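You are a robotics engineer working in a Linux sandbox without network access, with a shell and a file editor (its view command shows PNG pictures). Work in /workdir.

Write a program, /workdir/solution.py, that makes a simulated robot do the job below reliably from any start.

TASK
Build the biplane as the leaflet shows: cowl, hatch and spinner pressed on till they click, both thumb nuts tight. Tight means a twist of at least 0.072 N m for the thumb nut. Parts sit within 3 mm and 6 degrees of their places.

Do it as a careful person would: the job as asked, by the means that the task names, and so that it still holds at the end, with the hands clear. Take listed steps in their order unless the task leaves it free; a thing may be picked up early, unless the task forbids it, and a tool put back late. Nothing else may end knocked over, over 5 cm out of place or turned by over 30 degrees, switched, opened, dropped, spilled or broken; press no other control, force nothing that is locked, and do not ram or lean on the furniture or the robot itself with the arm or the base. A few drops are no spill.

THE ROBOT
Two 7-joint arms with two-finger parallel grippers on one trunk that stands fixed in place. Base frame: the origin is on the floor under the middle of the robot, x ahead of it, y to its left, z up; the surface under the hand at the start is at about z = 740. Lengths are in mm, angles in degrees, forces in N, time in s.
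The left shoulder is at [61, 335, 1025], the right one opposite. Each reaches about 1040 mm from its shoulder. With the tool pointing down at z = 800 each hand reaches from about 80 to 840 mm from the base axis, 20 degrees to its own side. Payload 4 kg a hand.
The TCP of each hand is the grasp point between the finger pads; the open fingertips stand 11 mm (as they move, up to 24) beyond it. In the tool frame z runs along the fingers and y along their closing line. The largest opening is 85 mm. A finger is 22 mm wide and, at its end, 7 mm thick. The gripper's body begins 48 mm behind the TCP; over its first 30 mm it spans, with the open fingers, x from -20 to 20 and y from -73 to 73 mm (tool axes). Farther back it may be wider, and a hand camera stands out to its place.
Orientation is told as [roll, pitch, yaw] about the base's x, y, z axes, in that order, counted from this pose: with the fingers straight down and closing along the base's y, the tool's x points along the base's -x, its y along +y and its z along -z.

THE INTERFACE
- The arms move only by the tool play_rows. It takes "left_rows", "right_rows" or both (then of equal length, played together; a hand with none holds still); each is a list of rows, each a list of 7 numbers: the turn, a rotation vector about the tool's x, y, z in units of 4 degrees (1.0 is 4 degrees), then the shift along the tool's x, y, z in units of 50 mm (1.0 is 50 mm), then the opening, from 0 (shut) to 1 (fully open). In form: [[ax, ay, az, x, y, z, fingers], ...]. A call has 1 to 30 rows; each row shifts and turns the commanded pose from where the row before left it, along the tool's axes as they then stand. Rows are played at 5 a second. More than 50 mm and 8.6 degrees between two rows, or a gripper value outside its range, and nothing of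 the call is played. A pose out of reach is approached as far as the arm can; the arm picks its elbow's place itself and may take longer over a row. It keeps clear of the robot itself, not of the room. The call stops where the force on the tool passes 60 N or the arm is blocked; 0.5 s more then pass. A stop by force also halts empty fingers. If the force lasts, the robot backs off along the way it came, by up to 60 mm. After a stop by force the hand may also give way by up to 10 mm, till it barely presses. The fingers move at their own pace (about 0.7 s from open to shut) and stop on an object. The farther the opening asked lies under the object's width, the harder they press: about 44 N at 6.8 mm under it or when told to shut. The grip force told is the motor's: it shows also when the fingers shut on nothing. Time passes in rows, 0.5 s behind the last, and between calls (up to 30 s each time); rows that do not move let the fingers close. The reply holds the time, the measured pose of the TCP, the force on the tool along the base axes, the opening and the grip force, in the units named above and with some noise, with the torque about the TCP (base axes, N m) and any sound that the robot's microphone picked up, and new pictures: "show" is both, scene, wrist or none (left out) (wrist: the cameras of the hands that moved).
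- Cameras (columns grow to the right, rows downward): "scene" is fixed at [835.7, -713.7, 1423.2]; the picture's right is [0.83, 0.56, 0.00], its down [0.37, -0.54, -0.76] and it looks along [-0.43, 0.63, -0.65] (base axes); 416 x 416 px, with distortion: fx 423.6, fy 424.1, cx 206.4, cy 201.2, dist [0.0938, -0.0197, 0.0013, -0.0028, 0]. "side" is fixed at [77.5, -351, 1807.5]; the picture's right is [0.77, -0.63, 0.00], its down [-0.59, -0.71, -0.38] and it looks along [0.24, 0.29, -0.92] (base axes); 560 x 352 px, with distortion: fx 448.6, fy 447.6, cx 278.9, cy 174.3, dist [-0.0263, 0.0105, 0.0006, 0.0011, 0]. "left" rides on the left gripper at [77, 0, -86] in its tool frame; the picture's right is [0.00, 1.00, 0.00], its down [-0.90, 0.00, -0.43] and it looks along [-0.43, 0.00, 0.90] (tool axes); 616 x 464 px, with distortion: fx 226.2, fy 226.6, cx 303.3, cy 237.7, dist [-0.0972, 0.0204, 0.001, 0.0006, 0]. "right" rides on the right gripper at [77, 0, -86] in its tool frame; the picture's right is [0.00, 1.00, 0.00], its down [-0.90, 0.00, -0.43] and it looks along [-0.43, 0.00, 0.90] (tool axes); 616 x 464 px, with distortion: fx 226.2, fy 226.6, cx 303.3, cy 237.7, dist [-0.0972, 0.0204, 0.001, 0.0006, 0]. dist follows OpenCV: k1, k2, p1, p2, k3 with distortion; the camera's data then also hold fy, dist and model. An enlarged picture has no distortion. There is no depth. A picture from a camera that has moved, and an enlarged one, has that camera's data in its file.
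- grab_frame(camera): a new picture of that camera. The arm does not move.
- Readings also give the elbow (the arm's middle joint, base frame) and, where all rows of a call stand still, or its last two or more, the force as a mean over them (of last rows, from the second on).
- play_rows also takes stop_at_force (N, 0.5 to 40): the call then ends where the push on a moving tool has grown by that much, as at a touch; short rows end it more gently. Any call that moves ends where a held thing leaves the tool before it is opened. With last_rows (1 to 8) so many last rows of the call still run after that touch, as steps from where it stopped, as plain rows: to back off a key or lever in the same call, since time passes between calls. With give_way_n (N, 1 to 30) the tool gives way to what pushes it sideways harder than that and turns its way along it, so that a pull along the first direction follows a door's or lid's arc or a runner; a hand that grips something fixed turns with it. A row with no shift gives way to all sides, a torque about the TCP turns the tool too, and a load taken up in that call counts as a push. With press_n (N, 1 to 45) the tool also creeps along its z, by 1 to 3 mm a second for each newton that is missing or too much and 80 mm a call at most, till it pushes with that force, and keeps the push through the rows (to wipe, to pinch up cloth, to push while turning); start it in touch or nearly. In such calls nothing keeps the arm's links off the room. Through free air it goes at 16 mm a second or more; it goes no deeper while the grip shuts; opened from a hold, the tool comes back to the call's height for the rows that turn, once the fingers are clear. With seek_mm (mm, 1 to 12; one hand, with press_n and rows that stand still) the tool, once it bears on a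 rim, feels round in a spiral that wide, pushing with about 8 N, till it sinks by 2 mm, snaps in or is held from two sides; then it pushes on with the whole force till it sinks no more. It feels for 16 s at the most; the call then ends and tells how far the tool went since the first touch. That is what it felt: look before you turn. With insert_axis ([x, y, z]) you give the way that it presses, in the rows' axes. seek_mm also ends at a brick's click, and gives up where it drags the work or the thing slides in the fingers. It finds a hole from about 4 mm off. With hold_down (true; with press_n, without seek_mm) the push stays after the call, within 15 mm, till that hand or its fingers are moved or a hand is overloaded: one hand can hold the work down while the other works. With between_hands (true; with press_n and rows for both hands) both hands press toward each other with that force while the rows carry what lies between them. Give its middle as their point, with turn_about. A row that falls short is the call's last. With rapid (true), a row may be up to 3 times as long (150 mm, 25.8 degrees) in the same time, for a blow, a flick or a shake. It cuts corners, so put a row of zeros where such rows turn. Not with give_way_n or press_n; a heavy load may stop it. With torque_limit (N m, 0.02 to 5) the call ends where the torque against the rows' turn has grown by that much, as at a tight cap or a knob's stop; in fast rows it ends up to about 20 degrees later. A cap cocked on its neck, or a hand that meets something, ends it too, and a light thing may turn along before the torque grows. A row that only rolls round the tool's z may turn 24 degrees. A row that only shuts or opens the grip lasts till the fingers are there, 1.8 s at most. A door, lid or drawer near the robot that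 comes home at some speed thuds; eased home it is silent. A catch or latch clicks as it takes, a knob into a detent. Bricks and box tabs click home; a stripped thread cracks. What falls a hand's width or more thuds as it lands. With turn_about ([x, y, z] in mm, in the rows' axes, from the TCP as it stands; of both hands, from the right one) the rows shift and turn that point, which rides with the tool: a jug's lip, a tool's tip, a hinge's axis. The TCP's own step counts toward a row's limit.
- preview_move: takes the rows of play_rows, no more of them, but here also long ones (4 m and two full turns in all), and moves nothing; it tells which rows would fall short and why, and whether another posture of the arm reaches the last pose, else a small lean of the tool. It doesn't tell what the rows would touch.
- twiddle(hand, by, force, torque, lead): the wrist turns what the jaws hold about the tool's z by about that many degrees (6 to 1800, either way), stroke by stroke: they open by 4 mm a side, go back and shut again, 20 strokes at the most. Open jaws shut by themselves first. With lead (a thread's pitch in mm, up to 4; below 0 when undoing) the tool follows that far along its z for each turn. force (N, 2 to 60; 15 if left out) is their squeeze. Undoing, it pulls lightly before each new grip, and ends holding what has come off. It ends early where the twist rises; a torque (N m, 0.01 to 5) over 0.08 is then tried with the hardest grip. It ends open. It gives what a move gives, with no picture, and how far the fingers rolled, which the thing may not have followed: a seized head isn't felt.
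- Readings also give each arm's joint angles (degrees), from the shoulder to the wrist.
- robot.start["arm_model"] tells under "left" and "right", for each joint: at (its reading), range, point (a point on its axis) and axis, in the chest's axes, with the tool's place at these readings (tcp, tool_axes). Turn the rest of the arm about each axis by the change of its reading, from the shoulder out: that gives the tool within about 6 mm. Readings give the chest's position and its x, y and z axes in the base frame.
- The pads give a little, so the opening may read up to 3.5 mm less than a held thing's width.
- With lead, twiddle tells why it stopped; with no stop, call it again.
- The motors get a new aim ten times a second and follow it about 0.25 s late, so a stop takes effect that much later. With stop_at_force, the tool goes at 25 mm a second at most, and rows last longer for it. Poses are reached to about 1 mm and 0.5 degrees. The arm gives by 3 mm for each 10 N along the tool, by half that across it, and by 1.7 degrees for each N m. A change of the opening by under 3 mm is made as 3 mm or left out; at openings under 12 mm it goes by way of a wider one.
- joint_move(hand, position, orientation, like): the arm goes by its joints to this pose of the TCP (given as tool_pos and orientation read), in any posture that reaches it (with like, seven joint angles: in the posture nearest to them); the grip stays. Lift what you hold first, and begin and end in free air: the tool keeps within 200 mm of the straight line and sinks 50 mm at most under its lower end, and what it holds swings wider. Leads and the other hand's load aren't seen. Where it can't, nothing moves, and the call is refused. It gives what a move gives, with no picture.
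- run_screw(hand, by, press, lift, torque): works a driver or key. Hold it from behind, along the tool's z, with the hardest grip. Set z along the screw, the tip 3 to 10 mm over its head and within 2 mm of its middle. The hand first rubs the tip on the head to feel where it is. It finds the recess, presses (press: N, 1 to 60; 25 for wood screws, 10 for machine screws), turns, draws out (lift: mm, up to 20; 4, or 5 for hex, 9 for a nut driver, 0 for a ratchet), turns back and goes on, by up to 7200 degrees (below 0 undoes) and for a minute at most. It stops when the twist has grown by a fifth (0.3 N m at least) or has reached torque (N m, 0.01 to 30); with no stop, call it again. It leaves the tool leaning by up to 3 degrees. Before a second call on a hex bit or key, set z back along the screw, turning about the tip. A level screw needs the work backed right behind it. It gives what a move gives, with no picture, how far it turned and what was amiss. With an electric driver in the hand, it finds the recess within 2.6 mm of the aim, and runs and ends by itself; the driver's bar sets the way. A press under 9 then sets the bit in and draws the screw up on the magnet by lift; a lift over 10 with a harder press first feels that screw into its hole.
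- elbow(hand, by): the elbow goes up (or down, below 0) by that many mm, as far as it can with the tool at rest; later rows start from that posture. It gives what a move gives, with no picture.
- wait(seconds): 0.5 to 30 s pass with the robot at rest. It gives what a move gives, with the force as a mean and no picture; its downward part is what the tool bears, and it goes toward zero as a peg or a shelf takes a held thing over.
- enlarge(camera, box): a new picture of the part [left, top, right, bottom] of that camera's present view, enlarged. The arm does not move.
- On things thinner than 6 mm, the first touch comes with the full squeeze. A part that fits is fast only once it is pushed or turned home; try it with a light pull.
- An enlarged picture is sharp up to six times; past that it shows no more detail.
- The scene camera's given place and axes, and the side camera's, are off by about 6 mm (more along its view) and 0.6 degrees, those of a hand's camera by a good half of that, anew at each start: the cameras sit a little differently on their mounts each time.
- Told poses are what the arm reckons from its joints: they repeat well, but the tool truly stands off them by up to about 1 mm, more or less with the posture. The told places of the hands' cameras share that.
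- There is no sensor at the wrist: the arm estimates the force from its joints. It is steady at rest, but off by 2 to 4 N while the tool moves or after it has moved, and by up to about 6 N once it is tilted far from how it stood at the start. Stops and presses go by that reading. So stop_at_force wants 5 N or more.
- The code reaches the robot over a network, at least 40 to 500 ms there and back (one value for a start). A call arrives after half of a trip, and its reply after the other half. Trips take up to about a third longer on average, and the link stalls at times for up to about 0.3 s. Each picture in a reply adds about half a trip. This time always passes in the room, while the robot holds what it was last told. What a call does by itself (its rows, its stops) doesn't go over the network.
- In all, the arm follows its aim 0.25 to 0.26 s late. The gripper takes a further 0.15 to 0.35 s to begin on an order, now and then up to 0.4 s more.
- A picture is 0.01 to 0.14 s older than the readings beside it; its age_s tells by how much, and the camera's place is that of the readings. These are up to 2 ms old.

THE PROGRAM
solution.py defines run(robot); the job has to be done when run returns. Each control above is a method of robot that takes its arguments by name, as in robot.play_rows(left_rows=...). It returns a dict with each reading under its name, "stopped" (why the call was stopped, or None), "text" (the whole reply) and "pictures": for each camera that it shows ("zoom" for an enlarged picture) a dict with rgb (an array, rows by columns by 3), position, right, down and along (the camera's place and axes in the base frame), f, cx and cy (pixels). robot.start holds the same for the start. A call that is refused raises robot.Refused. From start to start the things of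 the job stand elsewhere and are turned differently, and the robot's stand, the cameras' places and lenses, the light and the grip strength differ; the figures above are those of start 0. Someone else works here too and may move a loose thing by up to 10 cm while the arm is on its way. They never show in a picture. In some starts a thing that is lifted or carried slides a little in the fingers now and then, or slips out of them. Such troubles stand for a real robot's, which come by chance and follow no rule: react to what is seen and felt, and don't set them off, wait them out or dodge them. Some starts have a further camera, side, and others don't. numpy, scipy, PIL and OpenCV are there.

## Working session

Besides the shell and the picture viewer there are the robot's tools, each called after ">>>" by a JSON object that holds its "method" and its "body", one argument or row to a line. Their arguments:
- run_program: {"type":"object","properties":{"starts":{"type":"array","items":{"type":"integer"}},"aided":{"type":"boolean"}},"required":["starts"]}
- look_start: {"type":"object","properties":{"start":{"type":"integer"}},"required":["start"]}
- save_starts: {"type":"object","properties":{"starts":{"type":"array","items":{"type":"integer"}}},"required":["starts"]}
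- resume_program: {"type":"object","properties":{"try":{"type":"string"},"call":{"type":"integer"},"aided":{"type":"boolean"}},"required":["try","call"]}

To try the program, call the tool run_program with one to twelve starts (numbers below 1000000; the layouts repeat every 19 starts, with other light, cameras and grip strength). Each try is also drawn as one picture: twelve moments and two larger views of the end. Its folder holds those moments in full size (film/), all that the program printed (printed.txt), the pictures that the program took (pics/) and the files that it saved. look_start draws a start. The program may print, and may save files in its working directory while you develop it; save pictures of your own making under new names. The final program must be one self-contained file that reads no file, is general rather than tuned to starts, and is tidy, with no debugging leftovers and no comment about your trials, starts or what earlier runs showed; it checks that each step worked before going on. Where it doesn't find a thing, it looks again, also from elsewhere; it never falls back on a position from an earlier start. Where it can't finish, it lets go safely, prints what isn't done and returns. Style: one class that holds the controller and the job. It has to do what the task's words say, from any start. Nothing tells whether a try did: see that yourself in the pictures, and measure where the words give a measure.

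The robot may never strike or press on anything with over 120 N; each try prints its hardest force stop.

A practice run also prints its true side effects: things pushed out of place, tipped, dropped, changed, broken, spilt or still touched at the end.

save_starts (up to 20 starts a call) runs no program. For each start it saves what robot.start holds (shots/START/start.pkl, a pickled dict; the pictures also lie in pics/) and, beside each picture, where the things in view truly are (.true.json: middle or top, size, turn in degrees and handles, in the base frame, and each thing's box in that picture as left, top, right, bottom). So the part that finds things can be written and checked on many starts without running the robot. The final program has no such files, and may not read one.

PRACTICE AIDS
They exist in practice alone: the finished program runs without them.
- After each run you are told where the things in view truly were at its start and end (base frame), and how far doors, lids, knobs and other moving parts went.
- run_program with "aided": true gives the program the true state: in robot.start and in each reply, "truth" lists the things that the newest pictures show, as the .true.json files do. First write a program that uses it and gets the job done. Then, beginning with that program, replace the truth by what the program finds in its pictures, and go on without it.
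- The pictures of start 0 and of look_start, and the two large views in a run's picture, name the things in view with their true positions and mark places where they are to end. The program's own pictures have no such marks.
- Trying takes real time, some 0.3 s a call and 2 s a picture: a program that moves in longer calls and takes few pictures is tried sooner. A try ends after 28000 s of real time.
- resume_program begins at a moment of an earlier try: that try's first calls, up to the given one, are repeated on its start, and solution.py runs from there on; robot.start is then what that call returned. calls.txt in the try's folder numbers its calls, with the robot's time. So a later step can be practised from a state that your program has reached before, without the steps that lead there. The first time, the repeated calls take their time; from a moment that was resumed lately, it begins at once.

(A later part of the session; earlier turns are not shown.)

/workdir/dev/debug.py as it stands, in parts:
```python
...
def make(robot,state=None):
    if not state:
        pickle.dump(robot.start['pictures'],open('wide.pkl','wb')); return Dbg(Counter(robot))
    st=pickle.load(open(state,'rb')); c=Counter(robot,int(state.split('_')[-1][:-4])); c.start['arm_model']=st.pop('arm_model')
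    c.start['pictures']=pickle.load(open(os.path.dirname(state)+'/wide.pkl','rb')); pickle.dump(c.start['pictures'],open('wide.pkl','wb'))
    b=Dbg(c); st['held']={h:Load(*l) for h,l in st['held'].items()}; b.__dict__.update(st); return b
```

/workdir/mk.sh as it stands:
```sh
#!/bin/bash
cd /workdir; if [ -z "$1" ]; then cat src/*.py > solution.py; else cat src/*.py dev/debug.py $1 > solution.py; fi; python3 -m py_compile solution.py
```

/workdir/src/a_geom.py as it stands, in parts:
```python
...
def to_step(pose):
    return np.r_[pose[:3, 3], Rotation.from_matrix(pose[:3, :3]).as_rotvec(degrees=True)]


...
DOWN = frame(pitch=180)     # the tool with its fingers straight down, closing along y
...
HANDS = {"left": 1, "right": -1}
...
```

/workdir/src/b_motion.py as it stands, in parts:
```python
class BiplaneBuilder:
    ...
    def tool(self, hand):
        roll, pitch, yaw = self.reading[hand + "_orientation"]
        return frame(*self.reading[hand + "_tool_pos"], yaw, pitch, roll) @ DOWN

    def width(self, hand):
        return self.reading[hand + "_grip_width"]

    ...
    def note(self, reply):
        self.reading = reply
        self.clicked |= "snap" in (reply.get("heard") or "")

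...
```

```bash
cd /workdir && cat src/d_search.py; cat dev/debug.py dev/all.py dev/e7.py dev/res.sh dev/ed.py dev/show.sh
```

```text
    # ------------------------------------------------------------------- finding parts that lie loose

    def ground(self, point):
        """The height of the mat or the table under a point."""
        return self.board[2, 3] + (0 if beyond_mat(apply(inv(self.board), point)) < 0 else TABLE_Z)

    def nearer_hands(self, point, name=None):
        """The hands, the one on a point's side first; for a part that goes far to one side, the one on that."""
        seat = middle_at(name, PARTS[name].seat)[1] if name else 0
        side = seat if abs(seat) > 50 else point[1] - self.board[1, 3] / 2
        return sorted(HANDS, key=lambda hand: -HANDS[hand] * side)

    def rays(self, view, pixels):
        """The directions of pixels in their camera's frame, one unit deep."""
        fx, fy, cx, cy, distortion = view.lens
        matrix = np.array([[fx, 0, cx], [0, fy, cy], [0, 0, 1]])
        flat = cv2.undistortPoints(np.array(pixels, float).reshape(-1, 1, 2), matrix, distortion)[:, 0]
        return np.c_[flat, np.ones(len(flat))]

    def tints(self, view):
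        """For each pixel the nearest of the TINTS, or "bare" for the table and the board with its lettering
        and its wooden rim.  The mat and the table are the measure of the light."""
        logs = np.log(cv2.GaussianBlur(view.rgb, (0, 0), 0.6) + 4)
        colours, size = logs[..., ::2] - logs[..., 1:2], logs.shape[1::-1]
        rows, columns = np.mgrid[2:size[1]:4, 2:size[0]:4]
        eye = inv(self.board) @ self.eye(view)
        rays = self.rays(view, np.dstack([columns, rows])).reshape(*rows.shape, 3) @ eye[:3, :3].T
        on_mat, on_table = (cv2.resize(eye[:3, 3] + rays * (z - eye[2, 3]) / np.minimum(rays[..., 2:], -0.1), size)
                            for z in (0, TABLE_Z))
        outside = beyond_mat(on_mat)
        free = (outside < 25) & (self.silhouettes(view, self.scene() + view.hands, 2) == 0)
        free |= not free.any()
        cast = np.median((colours - np.where(outside[..., None] < 0, TINTS["mat"], TINTS["table"]))[free], axis=0)
        tints = np.array(list(TINTS))[norm(colours[:, :, None] - cast - list(TINTS.values()), axis=3).argmin(axis=2)]
        pale = logs[..., 1] > np.median(logs[free, 1]) - 0.15
        lettering = (np.abs(on_mat[..., :2] - (-134, 318)) < (12, 84)).all(axis=2) & pale
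        rim = (outside > -3) & (beyond_mat(on_table) < 3)
        return np.where((tints == "mat") & (outside < 14) | (tints == "table") & (outside > -8)
                        | (tints == "wood") & (rim | lettering) | (tints == "grey") & lettering, "bare", tints)

    def blobs(self, view, name, per_mm):
        """The outlines of the patches on the table that have a part's colours and are not accounted for,
        and a mask of what could not be told from that part."""
        tints = self.tints(view)
        top = (tints == "bare") & (self.silhouettes(view, view.hands, 4) == 0)
        top = cv2.morphologyEx(top.astype(np.uint8), cv2.MORPH_OPEN, np.ones((9, 9), np.uint8))
        if top.any():
            cv2.fillConvexPoly(top, cv2.convexHull(cv2.findNonZero(top)), 1)
        mask, unclear = np.zeros_like(top), 1 - top
        for tint in PARTS[name].shape.tints.split("|")[0].split():
            known = self.silhouettes(view, [thing for thing in self.scene() + view.hands
                                            if thing[0] is not EASEL and tint in thing[0].tints.split()], 1.5)
            mask |= (tints == tint) & top & (1 - known)
            unclear |= known
        for operation, size in ((cv2.MORPH_OPEN, max(3, int(2.2 * per_mm))), (cv2.MORPH_CLOSE, int(2 + per_mm))):
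            mask = cv2.morphologyEx(mask, operation, cv2.getStructuringElement(cv2.MORPH_ELLIPSE, (size | 1,) * 2))
        outlines = cv2.findContours(mask, cv2.RETR_LIST, cv2.CHAIN_APPROX_NONE)[0]
        return [outline[:, 0] for outline in outlines if cv2.contourArea(outline, True) < 0], unclear

    def candidates(self, view, name):
        """The places that a picture from high above suggests for a part, the likeliest first."""
        eye, found = self.eye(view), []
        for outline in self.blobs(view, name, 0.6)[0]:
            rays = self.rays(view, outline) @ eye[:3, :3].T
            points = eye[:3, 3] + rays * (self.board[2, 3] + 8 - eye[2, 3]) / np.minimum(rays[:, 2:], -0.1)
            (x, y), radius = cv2.minEnclosingCircle(points[:, :2].astype(np.float32))
            spot = np.array([x, y, self.board[2, 3] + 8])
            place = apply(inv(self.board), spot)
            outside = max(beyond_mat(place), 0)
            size = 2 * radius / size_of(name)
            if 0.4 < size < 1.6 and outside < 120:
                found.append((abs(np.log(size)) + outside / 60, spot))
        return [spot for _, spot in sorted(found, key=lambda entry: entry[0])]

    def outline_planes(self, view, name, spot):
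        """Planes through the camera that touch the part seen at a spot: outward normals and offsets."""
        eye = self.eye(view)
        per_mm = view.lens[0] / norm(spot - eye[:3, 3])
        outlines, unclear = self.blobs(view, name, per_mm)
        centre, size = self.project(view, spot), size_of(name) * per_mm
        outlines = [outline for outline in outlines if 0.3 * size < np.ptp(outline, axis=0).max() < 1.5 * size
                    and norm(outline.mean(axis=0) - centre) < size / 2 + 15 * per_mm]
        if not outlines:
            return np.zeros((0, 4))
        outline = max(outlines, key=lambda o: cv2.contourArea(o) ** 0.5 - norm(o.mean(axis=0) - centre) / 2)
        unclear |= self.silhouettes(view, view.hands, 1.5)
        unclear[[0, -1]] = unclear[:, [0, -1]] = 1
        unclear = cv2.dilate(unclear, np.ones((7, 7), np.uint8))
        ways = ring((0, 0, 0), 1, count=20)[:, :2]
        extents = self.rays(view, outline)[:, :2] @ ways.T
        normals = np.c_[ways, -extents.max(axis=0)] @ eye[:3, :3].T
        normals /= norm(normals, axis=1)[:, None]
        columns, rows = outline[extents.argmax(axis=0)].T
        return np.c_[normals, normals @ eye[:3, 3]][unclear[rows, columns] == 0]

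    def guesses(self, name, planes, turns, level, count):
        """The few poses, with one of these turns each, that best fill the outline planes."""
        planes = np.r_[planes, [(0, 0, -0.3, -0.3 * level)]]
        corners = PARTS[name].shape.corners
        corners = corners[ConvexHull(corners).vertices]
        slack = planes[:, 3] - (planes[:, :3] @ turns @ corners.T).max(axis=2)
        places = np.linalg.lstsq(planes[:, :3], slack.T, rcond=None)[0].T
        poses = []
        for i in np.argsort(np.abs(places @ planes[:, :3].T - slack).mean(axis=1))[:300]:
            pose = frame(*places[i])
            pose[:3, :3] = turns[i]
            if len(poses) < count and all(turn_between(name, pose, known) > 20 for known in poses):
                poses.append(pose)
        return poses

    def homes(self, name):
        """The poses of a part on its stand, where the propeller can turn, and on the plane."""
        part = PARTS[name]
        rolls = () if part.stand is None else range(-45, 46, 9) if name == "propeller" else (0,)
        return [self.board @ part.stand @ frame(roll=roll) for roll in rolls] + [self.plane @ part.seat]

    def homes_at(self, name, spot):
        return [pose for pose in self.homes(name) if norm(spot - middle_at(name, pose)) < 25]

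    def recognise(self, views, name, spot):
        """The best fit of a part near a spot: in one of its homes, at rest on the mat or the table, or leaning."""
        def judge(pose, *spreads):
            """The fit to all pictures, scored in each by itself: they may disagree by a millimetre."""
            middle = frame(*middle_at(name, pose))
            for spread in spreads:
                pose = self.fit(views, name, pose, spread, middle).pose
            apart = [self.fit([view], name, pose, (0.6, 0.6, 0.3, 0.3, 0.3, 0.6), middle) for view in views]
            return Fit(pose, np.mean([fit.score for fit in apart]), np.mean([fit.support for fit in apart]))

        def best():
            return max(fits, key=lambda fit: fit.support, default=Fit(None))

        fits = [judge(pose, (6, 6, 1, 2, 1, 4), (2, 2, 1, 2, 1, 2)) for pose in self.homes_at(name, spot)]
        planes = np.concatenate([self.outline_planes(view, name, spot) for view in views])
        if len(planes) < 8:
            return best()
        level = self.ground(spot)
        for posture in postures(name):
            turns = np.array([(frame(yaw=yaw) @ posture)[:3, :3] for yaw in range(0, 360, 6)])
            for guess in self.guesses(name, planes, turns, level, 4):
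                guess[2, 3] = self.ground(middle_at(name, guess)) + posture[2, 3]
                fits.append(judge(guess, (2.5, 2.5, 0.5, 0.6, 0.6, 6)))
        turns = Rotation.random(12000, 0).as_matrix()
        for some, count in ((turns[turns[:, 2, 2] > 0.7], 10), (turns[:5000], 20)):
            for guess in self.guesses(name, planes, some, level, count) if best().score < 0.75 else ():
                fit = judge(guess, (3, 3, 3, 8, 8, 8), (1.5, 1.5, 1.5, 4, 4, 4))
                if min(corner[2] - self.ground(corner) for corner in self.corners(name, fit.pose)) > -2.5:
                    fits.append(fit._replace(score=fit.score - 0.05, support=fit.support * 0.8))
        return best()

    def look_round(self, spot, size):
        """Pictures of a spot from one side after another."""
        used = []
        for hand, turn in product(self.nearer_hands(spot), (0, 90, 180, 45, 135, -45, 225, -90)):
            yaw = self.bearing(hand, frame(*spot)) + HANDS[hand] * (turn + 20)
            tool = self.viewpoint(hand, spot, max(305, 1.2 * size), yaw, 0, 26)
            blind = hidden(spot[None] + (0, 0, 4), self.planned_view(hand, tool).camera[:3, 3], self.scene()[:2])
            if (all(abs(wrap(yaw - each)) > 60 for each in used) and not blind[0]
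                    and clearance(apply(tool, hand_points(FULL_OPENING)), self.scene()) >= 20):
                self.park(self.other(hand))
                self.opening[hand] = FULL_OPENING
                if self.travel(hand, tool):
                    self.wait()
                    used.append(yaw)
                    yield self.look(hand, [spot], 0.4 * size + 16)

    def examine(self, name, spot):
        """Looks at a spot from two sides, and takes note of the part if it is there."""
        views = []
        for view in islice(self.look_round(spot, size_of(name)), 2):
            views.append(view)
            if not (len(self.outline_planes(views[0], name, spot)) or self.homes_at(name, spot)):
                return False
        fit = self.recognise(views, name, spot) if views else Fit(None)
        if fit.score >= GOOD_FIT + 0.05:
            self.poses[name] = settled(name, fit.pose)
        return name in self.poses

    def lose(self, name):
        self.lost[name] = middle_at(name, self.poses.pop(name))

    def missing(self):
        return [name for name in PARTS if name not in self.poses]

    def search(self, wanted):
        """Unless a part's place is known: looks where it was, and over the board, till those of all parts are."""
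        for name in self.missing():
            if name in self.lost:
                self.examine(name, self.lost.pop(name))
        if wanted in self.poses:
            return True
        tried = []
        lookouts = (30, 210, 0), (20, 230, 180), (30, 60, 60), (30, 330, 270)
        for (x, y, yaw), hand in product(lookouts, ("right", "left")):
            if not self.missing():
                break
            side = HANDS[hand]
            self.park(self.other(hand))
            self.opening[hand] = FULL_OPENING
            if not self.travel(hand, self.viewpoint(hand, apply(self.board, (x, side * y, 0)), 400, side * yaw)):
                continue
            self.wait()
            view = self.look(hand)
            for name in self.missing():
                for spot in self.candidates(view, name)[:3]:
                    if sum(name == each and norm(spot - place) < 15 for each, place in tried) < 2:
                        if self.examine(name, spot):
                            break
                        tried.append((name, spot))
        spots = {tuple(middle_at(wanted, pose).round()) for pose in self.homes(wanted)}
        return wanted in self.poses or any(self.examine(wanted, np.array(spot)) for spot in spots)


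import pickle, time, os, traceback
def light(things): return [(next((k for k in PARTS if PARTS[k].shape is s),None) or round(2*s.bodies[0][:,1].min()),p) for s,p in things]
class Dbg(BiplaneBuilder):
    ntrouble=0; maxtrouble=10; nfit=0; save=True; quiet=False; tr=None
    def log(self,*a):
        with open('log.txt','a') as f: print(f"[{self.reading['time']:.0f}s c{self.robot.n}]",*[np.round(x,2).tolist() if isinstance(x,np.ndarray) else round(float(x),2) if isinstance(x,float) else x for x in a],file=f)
    def rel(self,pose):
        return to_step(inv(self.board)@pose).round(1)
    def play(self,hand,rows,goal,**o):
        if not o and not self.nopath and self.board is not None and len(rows)>2 and any(abs(v)>1e-6 for v in rows[0][:6]): self.check_path(hand,rows)
        ok=super().play(hand,rows,goal,**o)
        if not ok and not o: self.log('!! NOT ARRIVED',hand,to_step(inv(goal)@self.tool(hand)),self.reading['stopped'])
        return ok
    def check_path(self,hand,rows):
        t=self.aim[hand]; o=self.other(hand); worst=(9,); pts=hand_points(round(max(self.opening[hand],self.width(hand))))
        busy=[(hand_shape(round(self.width(o)),None),self.tool(o))]
        for i,r in enumerate(rows):
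            t=t@from_step(np.r_[np.array(r[3:6])*50,np.array(r[:3])*4])
            if t[2,3]<self.board[2,3]+230: worst=min(worst,(clearance(apply(t,pts),self.scene(),3),i,'hand'))
            worst=min(worst,(clearance(apply(t,pts[::5]),busy,15)-10,i,'other hand'))
            if hand in self.held and 2<i<len(rows)-3 and t[2,3]<self.board[2,3]+230: worst=min(worst,(clearance(apply(t@self.held[hand][1],surface_points(PARTS[self.held[hand][0]].shape)),self.scene(),3),i,'load'))
        if worst[0]<0.0: self.log('!! PATH',hand,*worst,'of',len(rows))
    def fit(self,views,what,guess,spread,pivot=None):
        r=super().fit(views,what,guess,spread,pivot); pv=guess if pivot is None else pivot
        if self.quiet: return r
        Dbg.nfit+=1
        self.log(f'fit{Dbg.nfit}',what,f'{r.score:.2f} doubt {r.doubt:.2f}','d',to_step(inv(pv)@r.pose@inv(guess)@pv).round(1))
        if self.save: self.draw(views,what,r.pose,f'f{Dbg.nfit:03d}_{what.replace(" ","")}',dict(guess=guess,spread=spread,pivot=pivot))
        return r
    def overlay(self,v,what,pose):
        im=np.ascontiguousarray((255*(np.clip(v.rgb,0,255)/255)**.8).astype(np.uint8)[:,:,::-1])
        if pose is None: return im
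        P,D=self.edge_points(v,shape_of(what),pose,self.in_the_way(v,what),7)
        if len(P):
            off,h=self.nearest_edges(self.edge_profiles(v,P,D,pose,pose,2)[0])
            for (a,b),o,m in zip(self.project(v,apply(pose,P)),off,h): cv2.circle(im,(int(a*16),int(b*16)),16,(255,255,0) if abs(o)<1.2 and m>7 else (255,0,255),-1,cv2.LINE_AA,4)
        return im
    def draw(self,views,what,pose,name,extra={}):
        for k,v in enumerate(views): cv2.imwrite(f'{name}_{k}.jpg',self.overlay(v,what,pose))
        pickle.dump(dict(views=[tuple(v._replace(rgb=cv2.imencode('.jpg',np.clip(v.rgb+.5,0,255).astype(np.uint8),[cv2.IMWRITE_JPEG_QUALITY,98,cv2.IMWRITE_JPEG_SAMPLING_FACTOR,cv2.IMWRITE_JPEG_SAMPLING_FACTOR_444])[1],hands=light(v.hands))) for v in views],what=what,pose=pose,state=self.state(),**extra),open(name+'.pkl','wb'))
    KEEP='aim opening told_mount mount_error board plane poses held mounted clicked lost fast'.split()
    def state(self):
        d={k:getattr(self,k) for k in self.KEEP if hasattr(self,k)}; d['held']={h:tuple(l) for h,l in self.held.items()}; return d
    def checkpoint(self,tag):
        pickle.dump(dict(self.state(),arm_model=self.robot.start['arm_model']),open(f'state_{self.robot.n}.pkl','wb')); self.log('CHECKPOINT',tag,'call',self.robot.n,f'real {time.time()-self.t0:.0f} cpu {time.process_time():.0f}')
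    t0=time.time()
    def calibrate(self,hand):
        r=super().calibrate(hand); self.log('mount',hand,r,to_step(self.mount_error[hand]),'board',to_step(self.board)); return r
    def candidates(self,view,name):
        r=super().candidates(view,name)
        if not self.quiet:
            Dbg.nfit+=1; self.log(f'cand{Dbg.nfit}',name,[apply(inv(self.board),s)[:2].round().tolist() for s in r])
            if view is not getattr(self,'lastview',None): self.draw([view],name,None,f'f{Dbg.nfit:03d}_search')
            self.lastview=view
        return r
    def recognise(self,views,name,spot):
        q=self.quiet; self.quiet=True; t=time.process_time()
        try: r=super().recognise(views,name,spot)
        finally: self.quiet=q
        if not q:
            Dbg.nfit+=1; self.log(f'rec{Dbg.nfit}',name,f'{r.score:.2f}',*([] if r.pose is None else [self.rel(r.pose),'awk',round(awkwardness(name,r.pose))]),f'{time.process_time()-t:.1f}s')
            self.draw(views,name,r.pose,f'f{Dbg.nfit:03d}_R{name.replace(" ","")}',dict(spot=spot))
        return r
    def nudge(self,name):
        self.log('NUDGE',name); self.nopath=True; r=super().nudge(name); self.nopath=False; self.log('nudged',r); return r
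    def press_home(self,name):
        self.log('PRESS HOME',name); return super().press_home(name)
    def hand_over(self,giver,plan):
        self.log('HAND OVER',giver,to_step(plan.grip.tool@frame(z=fingertip(plan.grip.width))@inv(DOWN)).round()); super().hand_over(giver,plan); self.log('handed over')
    def way_out(self,hand):
        r=super().way_out(hand)
        if r.any(): self.log('way out',r.round())
        return r
    def lay_down(self,hand):
        n=self.held[hand].name; self.log('LAY DOWN',n); self.laying=True
        try: super().lay_down(hand)
        finally: self.laying=False
    laying=False
    def choose(self,name,plans,*a):
        t=time.process_time(); r=super().choose(name,plans,*a)
        if r: self.log('PLAN',name,r[0],'grip',to_step(r[1].grip.tool@frame(z=fingertip(r[1].grip.width))@inv(DOWN)).round(),'gap',r[1].gap,'from',self.rel(r[1].pose),'lean',round(angle_between((r[1].pose@r[1].grip.tool)[:3,2],DOWNWARD)),'to',None if r[1].target is None else self.rel(r[1].target),f'{time.process_time()-t:.1f}s')
        else: self.log('NO PLAN',name,f'{time.process_time()-t:.1f}s')
        return r
    def push(self,hand,goal):
        f0=self.force(hand); r=super().push(hand,goal); self.log('push','free' if r else 'stopped','left',(goal[:3,3]-self.tool(hand)[:3,3]).round(1),'dF',(self.force(hand)-f0).round(),'w',self.width(hand)); return r
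    def wiggle(self,hand,way,r):
        t=self.tool(hand); f=self.force(hand); self.nopath=True; super().wiggle(hand,way,r); self.nopath=False; self.log('wiggle',r,(self.tool(hand)-t)[:3,3].round(1),(self.force(hand)-f).round())
    nopath=False
    def watch(self,hand,*a):
        r=super().watch(hand,*a); self.log('watch',r,self.rel(self.aim[hand])[:3].round(),self.reading[hand+'_orientation']); return r
    def press(self,hand,goal,way,limit):
        self.trace=[]; self.tr=(hand,goal,way,self.force(hand)); super().press(hand,goal,way,limit); self.log('press',self.clicked,' '.join(self.trace)); self.tr=None
    def move(self,*a,**k):
        r=super().move(*a,**k)
        if self.tr: h,g,w,f=self.tr; self.trace.append(f"{(self.tool(h)-g)[:3,3]@w:.1f}/{(f-self.force(h))@w:.0f}")
        return r
    def set_fingers(self,hand,w):
        super().set_fingers(hand,w); self.log('fingers',hand,float(w),'->',self.width(hand),self.reading[hand+'_gripper_force'])
    def feed(self,hand,goal):
        self.log('feed clearance',clearance(apply(goal,hand_points(round(self.held[hand].width))),self.scene(),9)); return super().feed(hand,goal)
    def find_plane(self):
        super().find_plane(); self.log('PLANE',self.rel(self.plane),self.in_chocks(self.plane))
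    def release(self,hand,*a):
        n,p,_=self.held[hand]; self.log('RELEASE',n,*(('at',self.rel(self.tool(hand)@p),'awk',round(awkwardness(n,self.tool(hand)@p))) if self.laying else ('rel seat',to_step(inv(self.plane@PARTS[n].seat)@self.tool(hand)@p).round(1)))); return super().release(hand,*a)
    def attempt(self,name):
        try: return super().attempt(name)
        except Exception as e:
            self.log('!! TROUBLE',name,repr(e)[:300]); self.tr=None
            if not isinstance(e,RuntimeError): self.log(traceback.format_exc())
            self.ntrouble+=1
            if self.ntrouble>self.maxtrouble: raise KeyError('too many troubles')
            raise
    def mount(self,name):
        self.checkpoint('before '+name); self.log('==== MOUNT',name); r=super().mount(name)
        if name in self.poses: self.log('==== DONE',name,r,'rel seat',to_step(inv(self.plane@PARTS[name].seat)@self.poses[name]).round(1))
        return r
class Counter:
    def __init__(s,r,n=0): s._r=r; s.n=n; s.start=dict(r.start); s.Refused=r.Refused; s.lasttext=''
    def __getattr__(s,k):
        f=getattr(s._r,k)
        def g(**a):
            s.n+=1; r=f(**a); s.lasttext=r['text']
            extra={a_:str(b)[:110].split('; the commanded')[0] for a_,b in r.items() if k!='enlarge' and not any(a_.startswith(p) for p in('stopped in','stops so','left_','right_','chest','time','text','pictures','truth','left joints','right joints','left hand would','right hand would')) and b}
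            if 'as much as was asked' in extra.get('stopped',''): del extra['stopped']
            if extra and k!='preview_move':
                with open('log.txt','a') as fh: print(f'   c{s.n} {k}',extra,*([r[a['hand']+x] for x in('_tool_pos','_orientation')] if k=='twiddle' else []),file=fh)
            return r
        return g
def make(robot,state=None):
    if not state:
        pickle.dump(robot.start['pictures'],open('wide.pkl','wb')); return Dbg(Counter(robot))
    st=pickle.load(open(state,'rb')); c=Counter(robot,int(state.split('_')[-1][:-4])); c.start['arm_model']=st.pop('arm_model')
    c.start['pictures']=pickle.load(open(os.path.dirname(state)+'/wide.pkl','rb')); pickle.dump(c.start['pictures'],open('wide.pkl','wb'))
    b=Dbg(c); st['held']={h:Load(*l) for h,l in st['held'].items()}; b.__dict__.update(st); return b
def run(robot):
    print(os.getcwd())
    b=make(robot)
    try: b.build()
    finally: b.checkpoint('end')
def run(robot):
    st=pickle.load(open('/workdir/runs/033_start144/f099_fin.pkl','rb'))
    s=dict(st['state'],arm_model=pickle.load(open('/workdir/runs/033_start144/state_581.pkl','rb'))['arm_model'])
    pickle.dump(s,open('/workdir/runs/033_start144/state_646.pkl','wb'))
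    b=make(robot,'/workdir/runs/033_start144/state_646.pkl'); n='fin'
    lying=st['pose']; b.aim={h:b.tool(h) for h in HANDS}
    print({h:(to_step(b.aim[h]@DOWN).round().tolist(),b.reading[h+'_joint angles']) for h in HANDS})
    plans=list(islice(b.plans(n,None,b.plane@PARTS[n].seat),3))
    g=[p for p in b.plans(n,lying,beside=plans[0].grip)]
    g=min(g,key=lambda p:norm((p.pose@p.grip.tool-b.aim['left'])[:3,:3]))
    b.poses.pop(n,None); b.held={'left':Load(n,inv(g.grip.tool),22)}
    def why(h,goal):
        out=[]
        for legs,_ in b.routes(h,b.aim[h],goal,b.reading[h+'_joint angles'][6]):
            ok=b.reaches(h,legs); t=b.robot.lasttext
            import re
            m=re.search(r'row \d+: ([^;(]*)',t); out.append('OK' if ok else (m[1].strip()[:22] if m else t[:60])+('+post' if 'another posture' in t and 'no other' not in t else ''))
        return out
    k=0
    for pose in b.meetings('left',plans[0]):
        gt,tt=pose@g.grip.tool,pose@plans[0].grip.tool
        print(gt[:3,3].round(),'giver z',gt[:3,2].round(1),'x',gt[:3,0].round(1),why('left',gt),'taker x',tt[:3,0].round(1),why('right',tt),'flip',why('right',tt@frame(yaw=180)))
        if not k: print(b.robot.lasttext[:700]); k=1
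    print('seat',why('right',plans[0].target@plans[0].grip.tool),why('left',plans[0].target@plans[0].grip.tool))
#!/bin/bash
# usage: dev/res.sh RUN CALL part...   builds a solution that resumes there
cd /workdir; r=$1; c=$2; shift; shift; l=""; for p in "$@"; do l="$l'$p',"; done
cat > dev/r3.py <<EOT
def run(robot):
    b=make(robot,'/workdir/runs/$r/state_$c.pkl')
    for n in [$l]:
        if not b.mount(n): break
EOT
./mk.sh dev/r3.py
def sub(f,a,b):
    s=open(f).read(); assert s.count(a)==1,(f,a,s.count(a)); open(f,'w').write(s.replace(a,b))
def between(f,a,b,new):
    s=open(f).read(); i=s.index(a); j=s.index(b,i) if b else len(s); open(f,'w').write(s[:i]+new+s[j:])
A,B,C,D,E,F=['/workdir/src/'+n for n in ('a_geom.py','b_motion.py','c_vision.py','d_search.py','e_handle.py','f_job.py')]
#!/bin/bash
# usage: dev/show.sh [run] [grep pattern]  log of a run (default newest), compacted
cd /workdir; r=${1:-$(ls -d runs/* | tail -1)}; [ -d "$r" ] || r=$(ls -d runs/$1*|head -1); echo $r; sed 's/-0\.0\b/0/g; s/\b0\.0\b/0/g; s/\([0-9]\)\.0\b/\1/g; s/, /,/g' $r/log.txt | grep -E "${2:-.}"
```

```bash
cd /workdir && cat > dev/e8.py <<'EOF'
def run(robot):
    b=make(robot,'/workdir/runs/033_start144/state_646.pkl'); b.aim={h:b.tool(h) for h in HANDS}
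    print({h:(to_step(b.aim[h]@DOWN).round().tolist(),b.reading[h+'_joint angles']) for h in HANDS})
    for h,side in (('right',-1),('left',1),('right',-1)):
        for like in ([0,25,0,90,0,70,0],):
            try:
                t=b.reading['time']
                b.note(b.robot.joint_move(hand=h,position=[440,side*440,1082],orientation=[0,0,-side*90],like=like))
                print(h,b.reading['time']-t,b.reading[h+'_joint angles'],b.reading[h+'_tool_pos'],b.reading[h+'_orientation'],b.reading['stopped'],b.reading[h+'_elbow'],b.width(h)); print(b.reading['text'][:300])
            except b.robot.Refused as e: print('refused',e)
    try: b.note(b.robot.joint_move(hand='right',position=[1440,-440,1082],orientation=[0,0,90]))
    except b.robot.Refused as e: print('refused',e)
EOF
./mk.sh dev/e8.py; grep -h "joint" runs/033_start144/log.txt | head -3; sed -n 640,648p runs/033_start144/calls.txt | cut -c1-200
```

```text
   c468 play_rows {'right hand out of reach, approached as far as the arm can': 'row 3 (row 3: joint 4, 7 at its end (1 is at the shoulder); short by 3.0 mm and 0.0 degrees)'}
   c472 play_rows {'right hand out of reach, approached as far as the arm can': 'row 8 (row 8: joint 1 at its end (1 is at the shoulder); short by 6.0 mm and 7.0 degrees)'}
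640 1179.7 s enlarge
641 1180.9 s play_rows
642 1183.4 s play_rows
643 1185.3 s play_rows
644 1186.6 s play_rows
645 1188.3 s play_rows
646 1190.5 s play_rows
647 1190.8 s preview_move
648 1191.0 s preview_move
```

>>> {"method": "resume_program", "body": {
  "try": "033_start144",
  "call": 646
}}

```text
start 144: the program ran to its end; ended at 1204 s after 4 calls; force stops 0; side effects: biplane fin is still touched; picture: runs/035_start144/film.png
truly, at the start (base frame, mm): lower wing middle [543.0, 331.0, 768.0], turned -90.0 degrees; lower wing middle [463.0, -261.0, 768.0], turned -90.0 degrees; wing strut middle [476.0, 170.0, 799.0], turned -90.0 degrees; wing strut middle [476.0, -100.0, 799.0], turned -90.0 degrees; upper wing middle [543.0, -205.0, 768.0], turned -90.0 degrees; tailplane middle [464.0, 340.0, 766.0], turned -90.0 degrees; tail fin middle [546.0, 214.0, 781.0], turned -90.0 degrees; micro receiver middle [402.0, 363.0, 762.0], turned -84.0 degrees; two-cell battery middle [277.0, -244.0, 764.0], turned 69.0 degrees; nose motor middle [337.0, 270.0, 768.0], turned -90.0 degrees; small propeller middle [359.0, 370.0, 782.0], turned -90.0 degrees; thumb nut middle [200.0, -291.0, 746.0], turned 159.0 degrees; thumb nut middle [383.0, -107.0, 758.0], turned -26.0 degrees; top cowl middle [265.0, 174.0, 761.0], turned -17.0 degrees; canopy hatch middle [282.0, -177.0, 766.0], turned 115.0 degrees; spinner cone middle [319.0, -305.0, 781.0], turned -90.0 degrees
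truly, at the end (base frame, mm): lower wing middle [543.0, 331.0, 768.0], turned -90.0 degrees; lower wing middle [463.0, -261.0, 768.0], turned -90.0 degrees; wing strut middle [476.0, 170.0, 799.0], turned -90.0 degrees; wing strut middle [476.0, -100.0, 799.0], turned -90.0 degrees; upper wing middle [543.0, -205.0, 768.0], turned -90.0 degrees; tailplane middle [544.0, 34.0, 815.0], turned -90.0 degrees; tail fin middle [438.0, 471.0, 1060.0], turned -173.0 degrees; nose motor middle [301.0, 33.0, 796.0], turned -90.0 degrees; small propeller middle [289.0, 33.0, 796.0], turned -90.0 degrees; thumb nut middle [200.0, -291.0, 746.0], turned 159.0 degrees; thumb nut middle [383.0, -107.0, 758.0], turned -26.0 degrees; top cowl middle [341.0, 34.0, 822.0], turned 90.0 degrees; canopy hatch middle [445.0, 34.0, 826.0], turned 90.0 degrees; spinner cone middle [276.0, 33.0, 796.0], turned -89.0 degrees; trailing edge strip middle [630.0, -478.0, 755.0], turned 6.0 degrees; top spar middle [633.0, -530.0, 756.0], turned 0.0 degrees
{'left': ([558.0, 150.0, 804.0, 0.0, 0.0, 89.0], [11.7, 45.8, -13.7, 86.9, 12.9, 49.0, 60.9]), 'right': ([439.0, -423.0, 1031.0, -0.0, 0.0, 90.0], [130.3, -14.6, 138.4, 96.5, 10.2, 72.5, -84.1])}
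right 5.400000000000091 [29.0, 16.4, 60.9, 88.3, -14.3, 83.7, -57.5] [440.2, -439.9, 1081.8] [-0.1, 0.1, 90.1] None [173.0, -277.1, 1426.9] 85.2
time: 1195.9
left_tool_pos: [557.4, 150.5, 803.8]
left_orientation: [0.1, 0.0, 89.2]
left_ft_force: [-1.4, 3.4, 1.4]
left_ft_torque: [-0.42, -0.17, -0.14]
left_grip_width: 22.1
left_gripper_force: 22.4
left_joint angles: [11.7, 45.8, -13.7, 86.9, 12.9, 49.0, 60.9]
left_elbow: [356.0, 275.0, 1319.0]

left 7.199999999999818 [20.8, 14.0, 48.3, 87.9, -10.4, 82.8, -61.9] [440.4, 440.0, 1082.2] [0.0, 0.1, -90.1] None [161.9, 299.1, 1432.1] 22.1
time: 1203.1
left_tool_pos: [440.4, 440.0, 1082.2]
left_orientation: [0.0, 0.1, -90.1]
left_ft_force: [-1.1, 1.7, -0.7]
left_ft_torque: [-0.09, -0.27, -0.17]
left_grip_width: 22.1
left_gripper_force: 21.1
left_joint angles: [20.8, 14.0, 48.3, 87.9, -10.4, 82.8, -61.9]
left_elbow: [161.9, 299.1, 1432
right 1.0 [27.8, 15.9, 58.9, 88.2, -13.6, 83.6, -58.3] [440.1, -440.1, 1082.1] [0.0, 0.1, 90.0] None [169.9, -281.0, 1428.1] 85.2
time: 1204.1
left_tool_pos: [440.5, 439.9, 1082.0]
left_orientation: [0.0, 0.1, -90.1]
left_ft_force: [-1.2, 1.9, -0.8]
left_ft_torque: [-0.1, -0.27, -0.15]
left_grip_width: 22.1
left_gripper_force: 21.6
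left_joint angles: [20.8, 14.0, 48.3, 87.9, -10.4, 82.8, -61.9]
left_elbow: [161.9, 299.1, 1432.
refused it found no way there; nothing moved
```

```bash
cd /workdir && grep -h "'stopped'" runs/03[0-3]*/log.txt | sed "s/.*'stopped': //; s/[0-9.]\+/N/g" | cut -c1-110 | sort | uniq -c | sort -rn | head; cat dev/off.py; grep -n "CHECKPOINT before upper" runs/033_start13[89]/log.txt
```

```text
     13 'the twist at the wrist rose to the torque asked for', 'fingers rolled': 'N', 'strokes': 'N'} [N, N, N] [N, N,
      9 'the twist at the wrist rose to the torque asked for', 'fingers rolled': 'N', 'strokes': 'N'} [N, N, N] [-N, N
      4 'the twist at the wrist rose to the torque asked for', 'fingers rolled': 'N', 'strokes': 'N'} [N, N, N] [N, -N
      4 'the twist at the wrist rose to the torque asked for', 'fingers rolled': 'N', 'strokes': 'N'} [N, -N, N] [N, N
      4 'stopped in row N (right hand): the held thing left the tool', 'heard': 'thud'}
      3 'the twist at the wrist rose to the torque asked for', 'fingers rolled': 'N', 'strokes': 'N'} [N, -N, N] [-N, 
      3 'stopped in row N (left hand): the held thing left the tool'}
      2 'the twist at the wrist rose to the torque asked for', 'fingers rolled': 'N', 'strokes': 'N'} [N, N, N] [-N, -
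      2 'stopped in row N (left hand): the held thing left the tool', 'heard': 'thud'}
      1 'the twist at the wrist rose to the torque asked for', 'fingers rolled': 'N', 'strokes': 'N'} [N, -N, N] [N, -
"""offline helpers: load a saved fit"""
import sys,pickle,glob,os
sys.path.insert(0,'/workdir')
src=''.join(open(f).read() for f in sorted(glob.glob('/workdir/src/*.py')))+open('/workdir/dev/debug.py').read()
exec(compile(src,'sol','exec'))
class R: n=0
def load(f,state=None):
    d=pickle.load(open(f,'rb')); b=Dbg.__new__(Dbg); b.__dict__.update(state or d['state']); b.robot=R; b.reading={'time':0}; b.quiet=True
    b.held={h:Load(*l) for h,l in b.held.items()}
    d['views']=[View(*v)._replace(rgb=cv2.imdecode(v[1],1).astype(np.float32),hands=[(PARTS[s].shape if s in PARTS else hand_shape(s),p) for s,p in v[6]]) for v in d['views']]
    return b,d
def ortho(b,v,pose,x0,x1,y0,y1,res=0.1,grid=5):
    xs,ys=np.arange(x0,x1,res),np.arange(y0,y1,res)
    g=np.stack([*np.meshgrid(xs,ys),np.zeros((len(ys),len(xs)))],-1)
    px=b.project(v,apply(pose,g)).astype(np.float32)
    im=cv2.remap(v.rgb,px,None,cv2.INTER_CUBIC); im=np.ascontiguousarray((255*(np.clip(im,0,255)/255)**.75).astype(np.uint8)[:,:,::-1])
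    if grid:
      for x in np.arange(np.ceil(x0/grid)*grid,x1,grid):
        cv2.putText(im,f'{x:g}',(int((x-x0)/res)-8,10),0,.35,(255,255,0),1)
        for y in np.arange(np.ceil(y0/grid)*grid,y1,grid): cv2.circle(im,(int(round((x-x0)/res)),int(round((y-y0)/res))),1,(255,255,0),-1)
      for y in np.arange(np.ceil(y0/grid)*grid,y1,grid): cv2.putText(im,f'{y:g}',(0,int((y-y0)/res)+4),0,.35,(255,255,0),1)
    return im
runs/033_start138/log.txt:274:[950s c613] CHECKPOINT before upper wing call 613 real 718 cpu 82
runs/033_start139/log.txt:339:[1253s c720] CHECKPOINT before upper wing call 720 real 992 cpu 141
```

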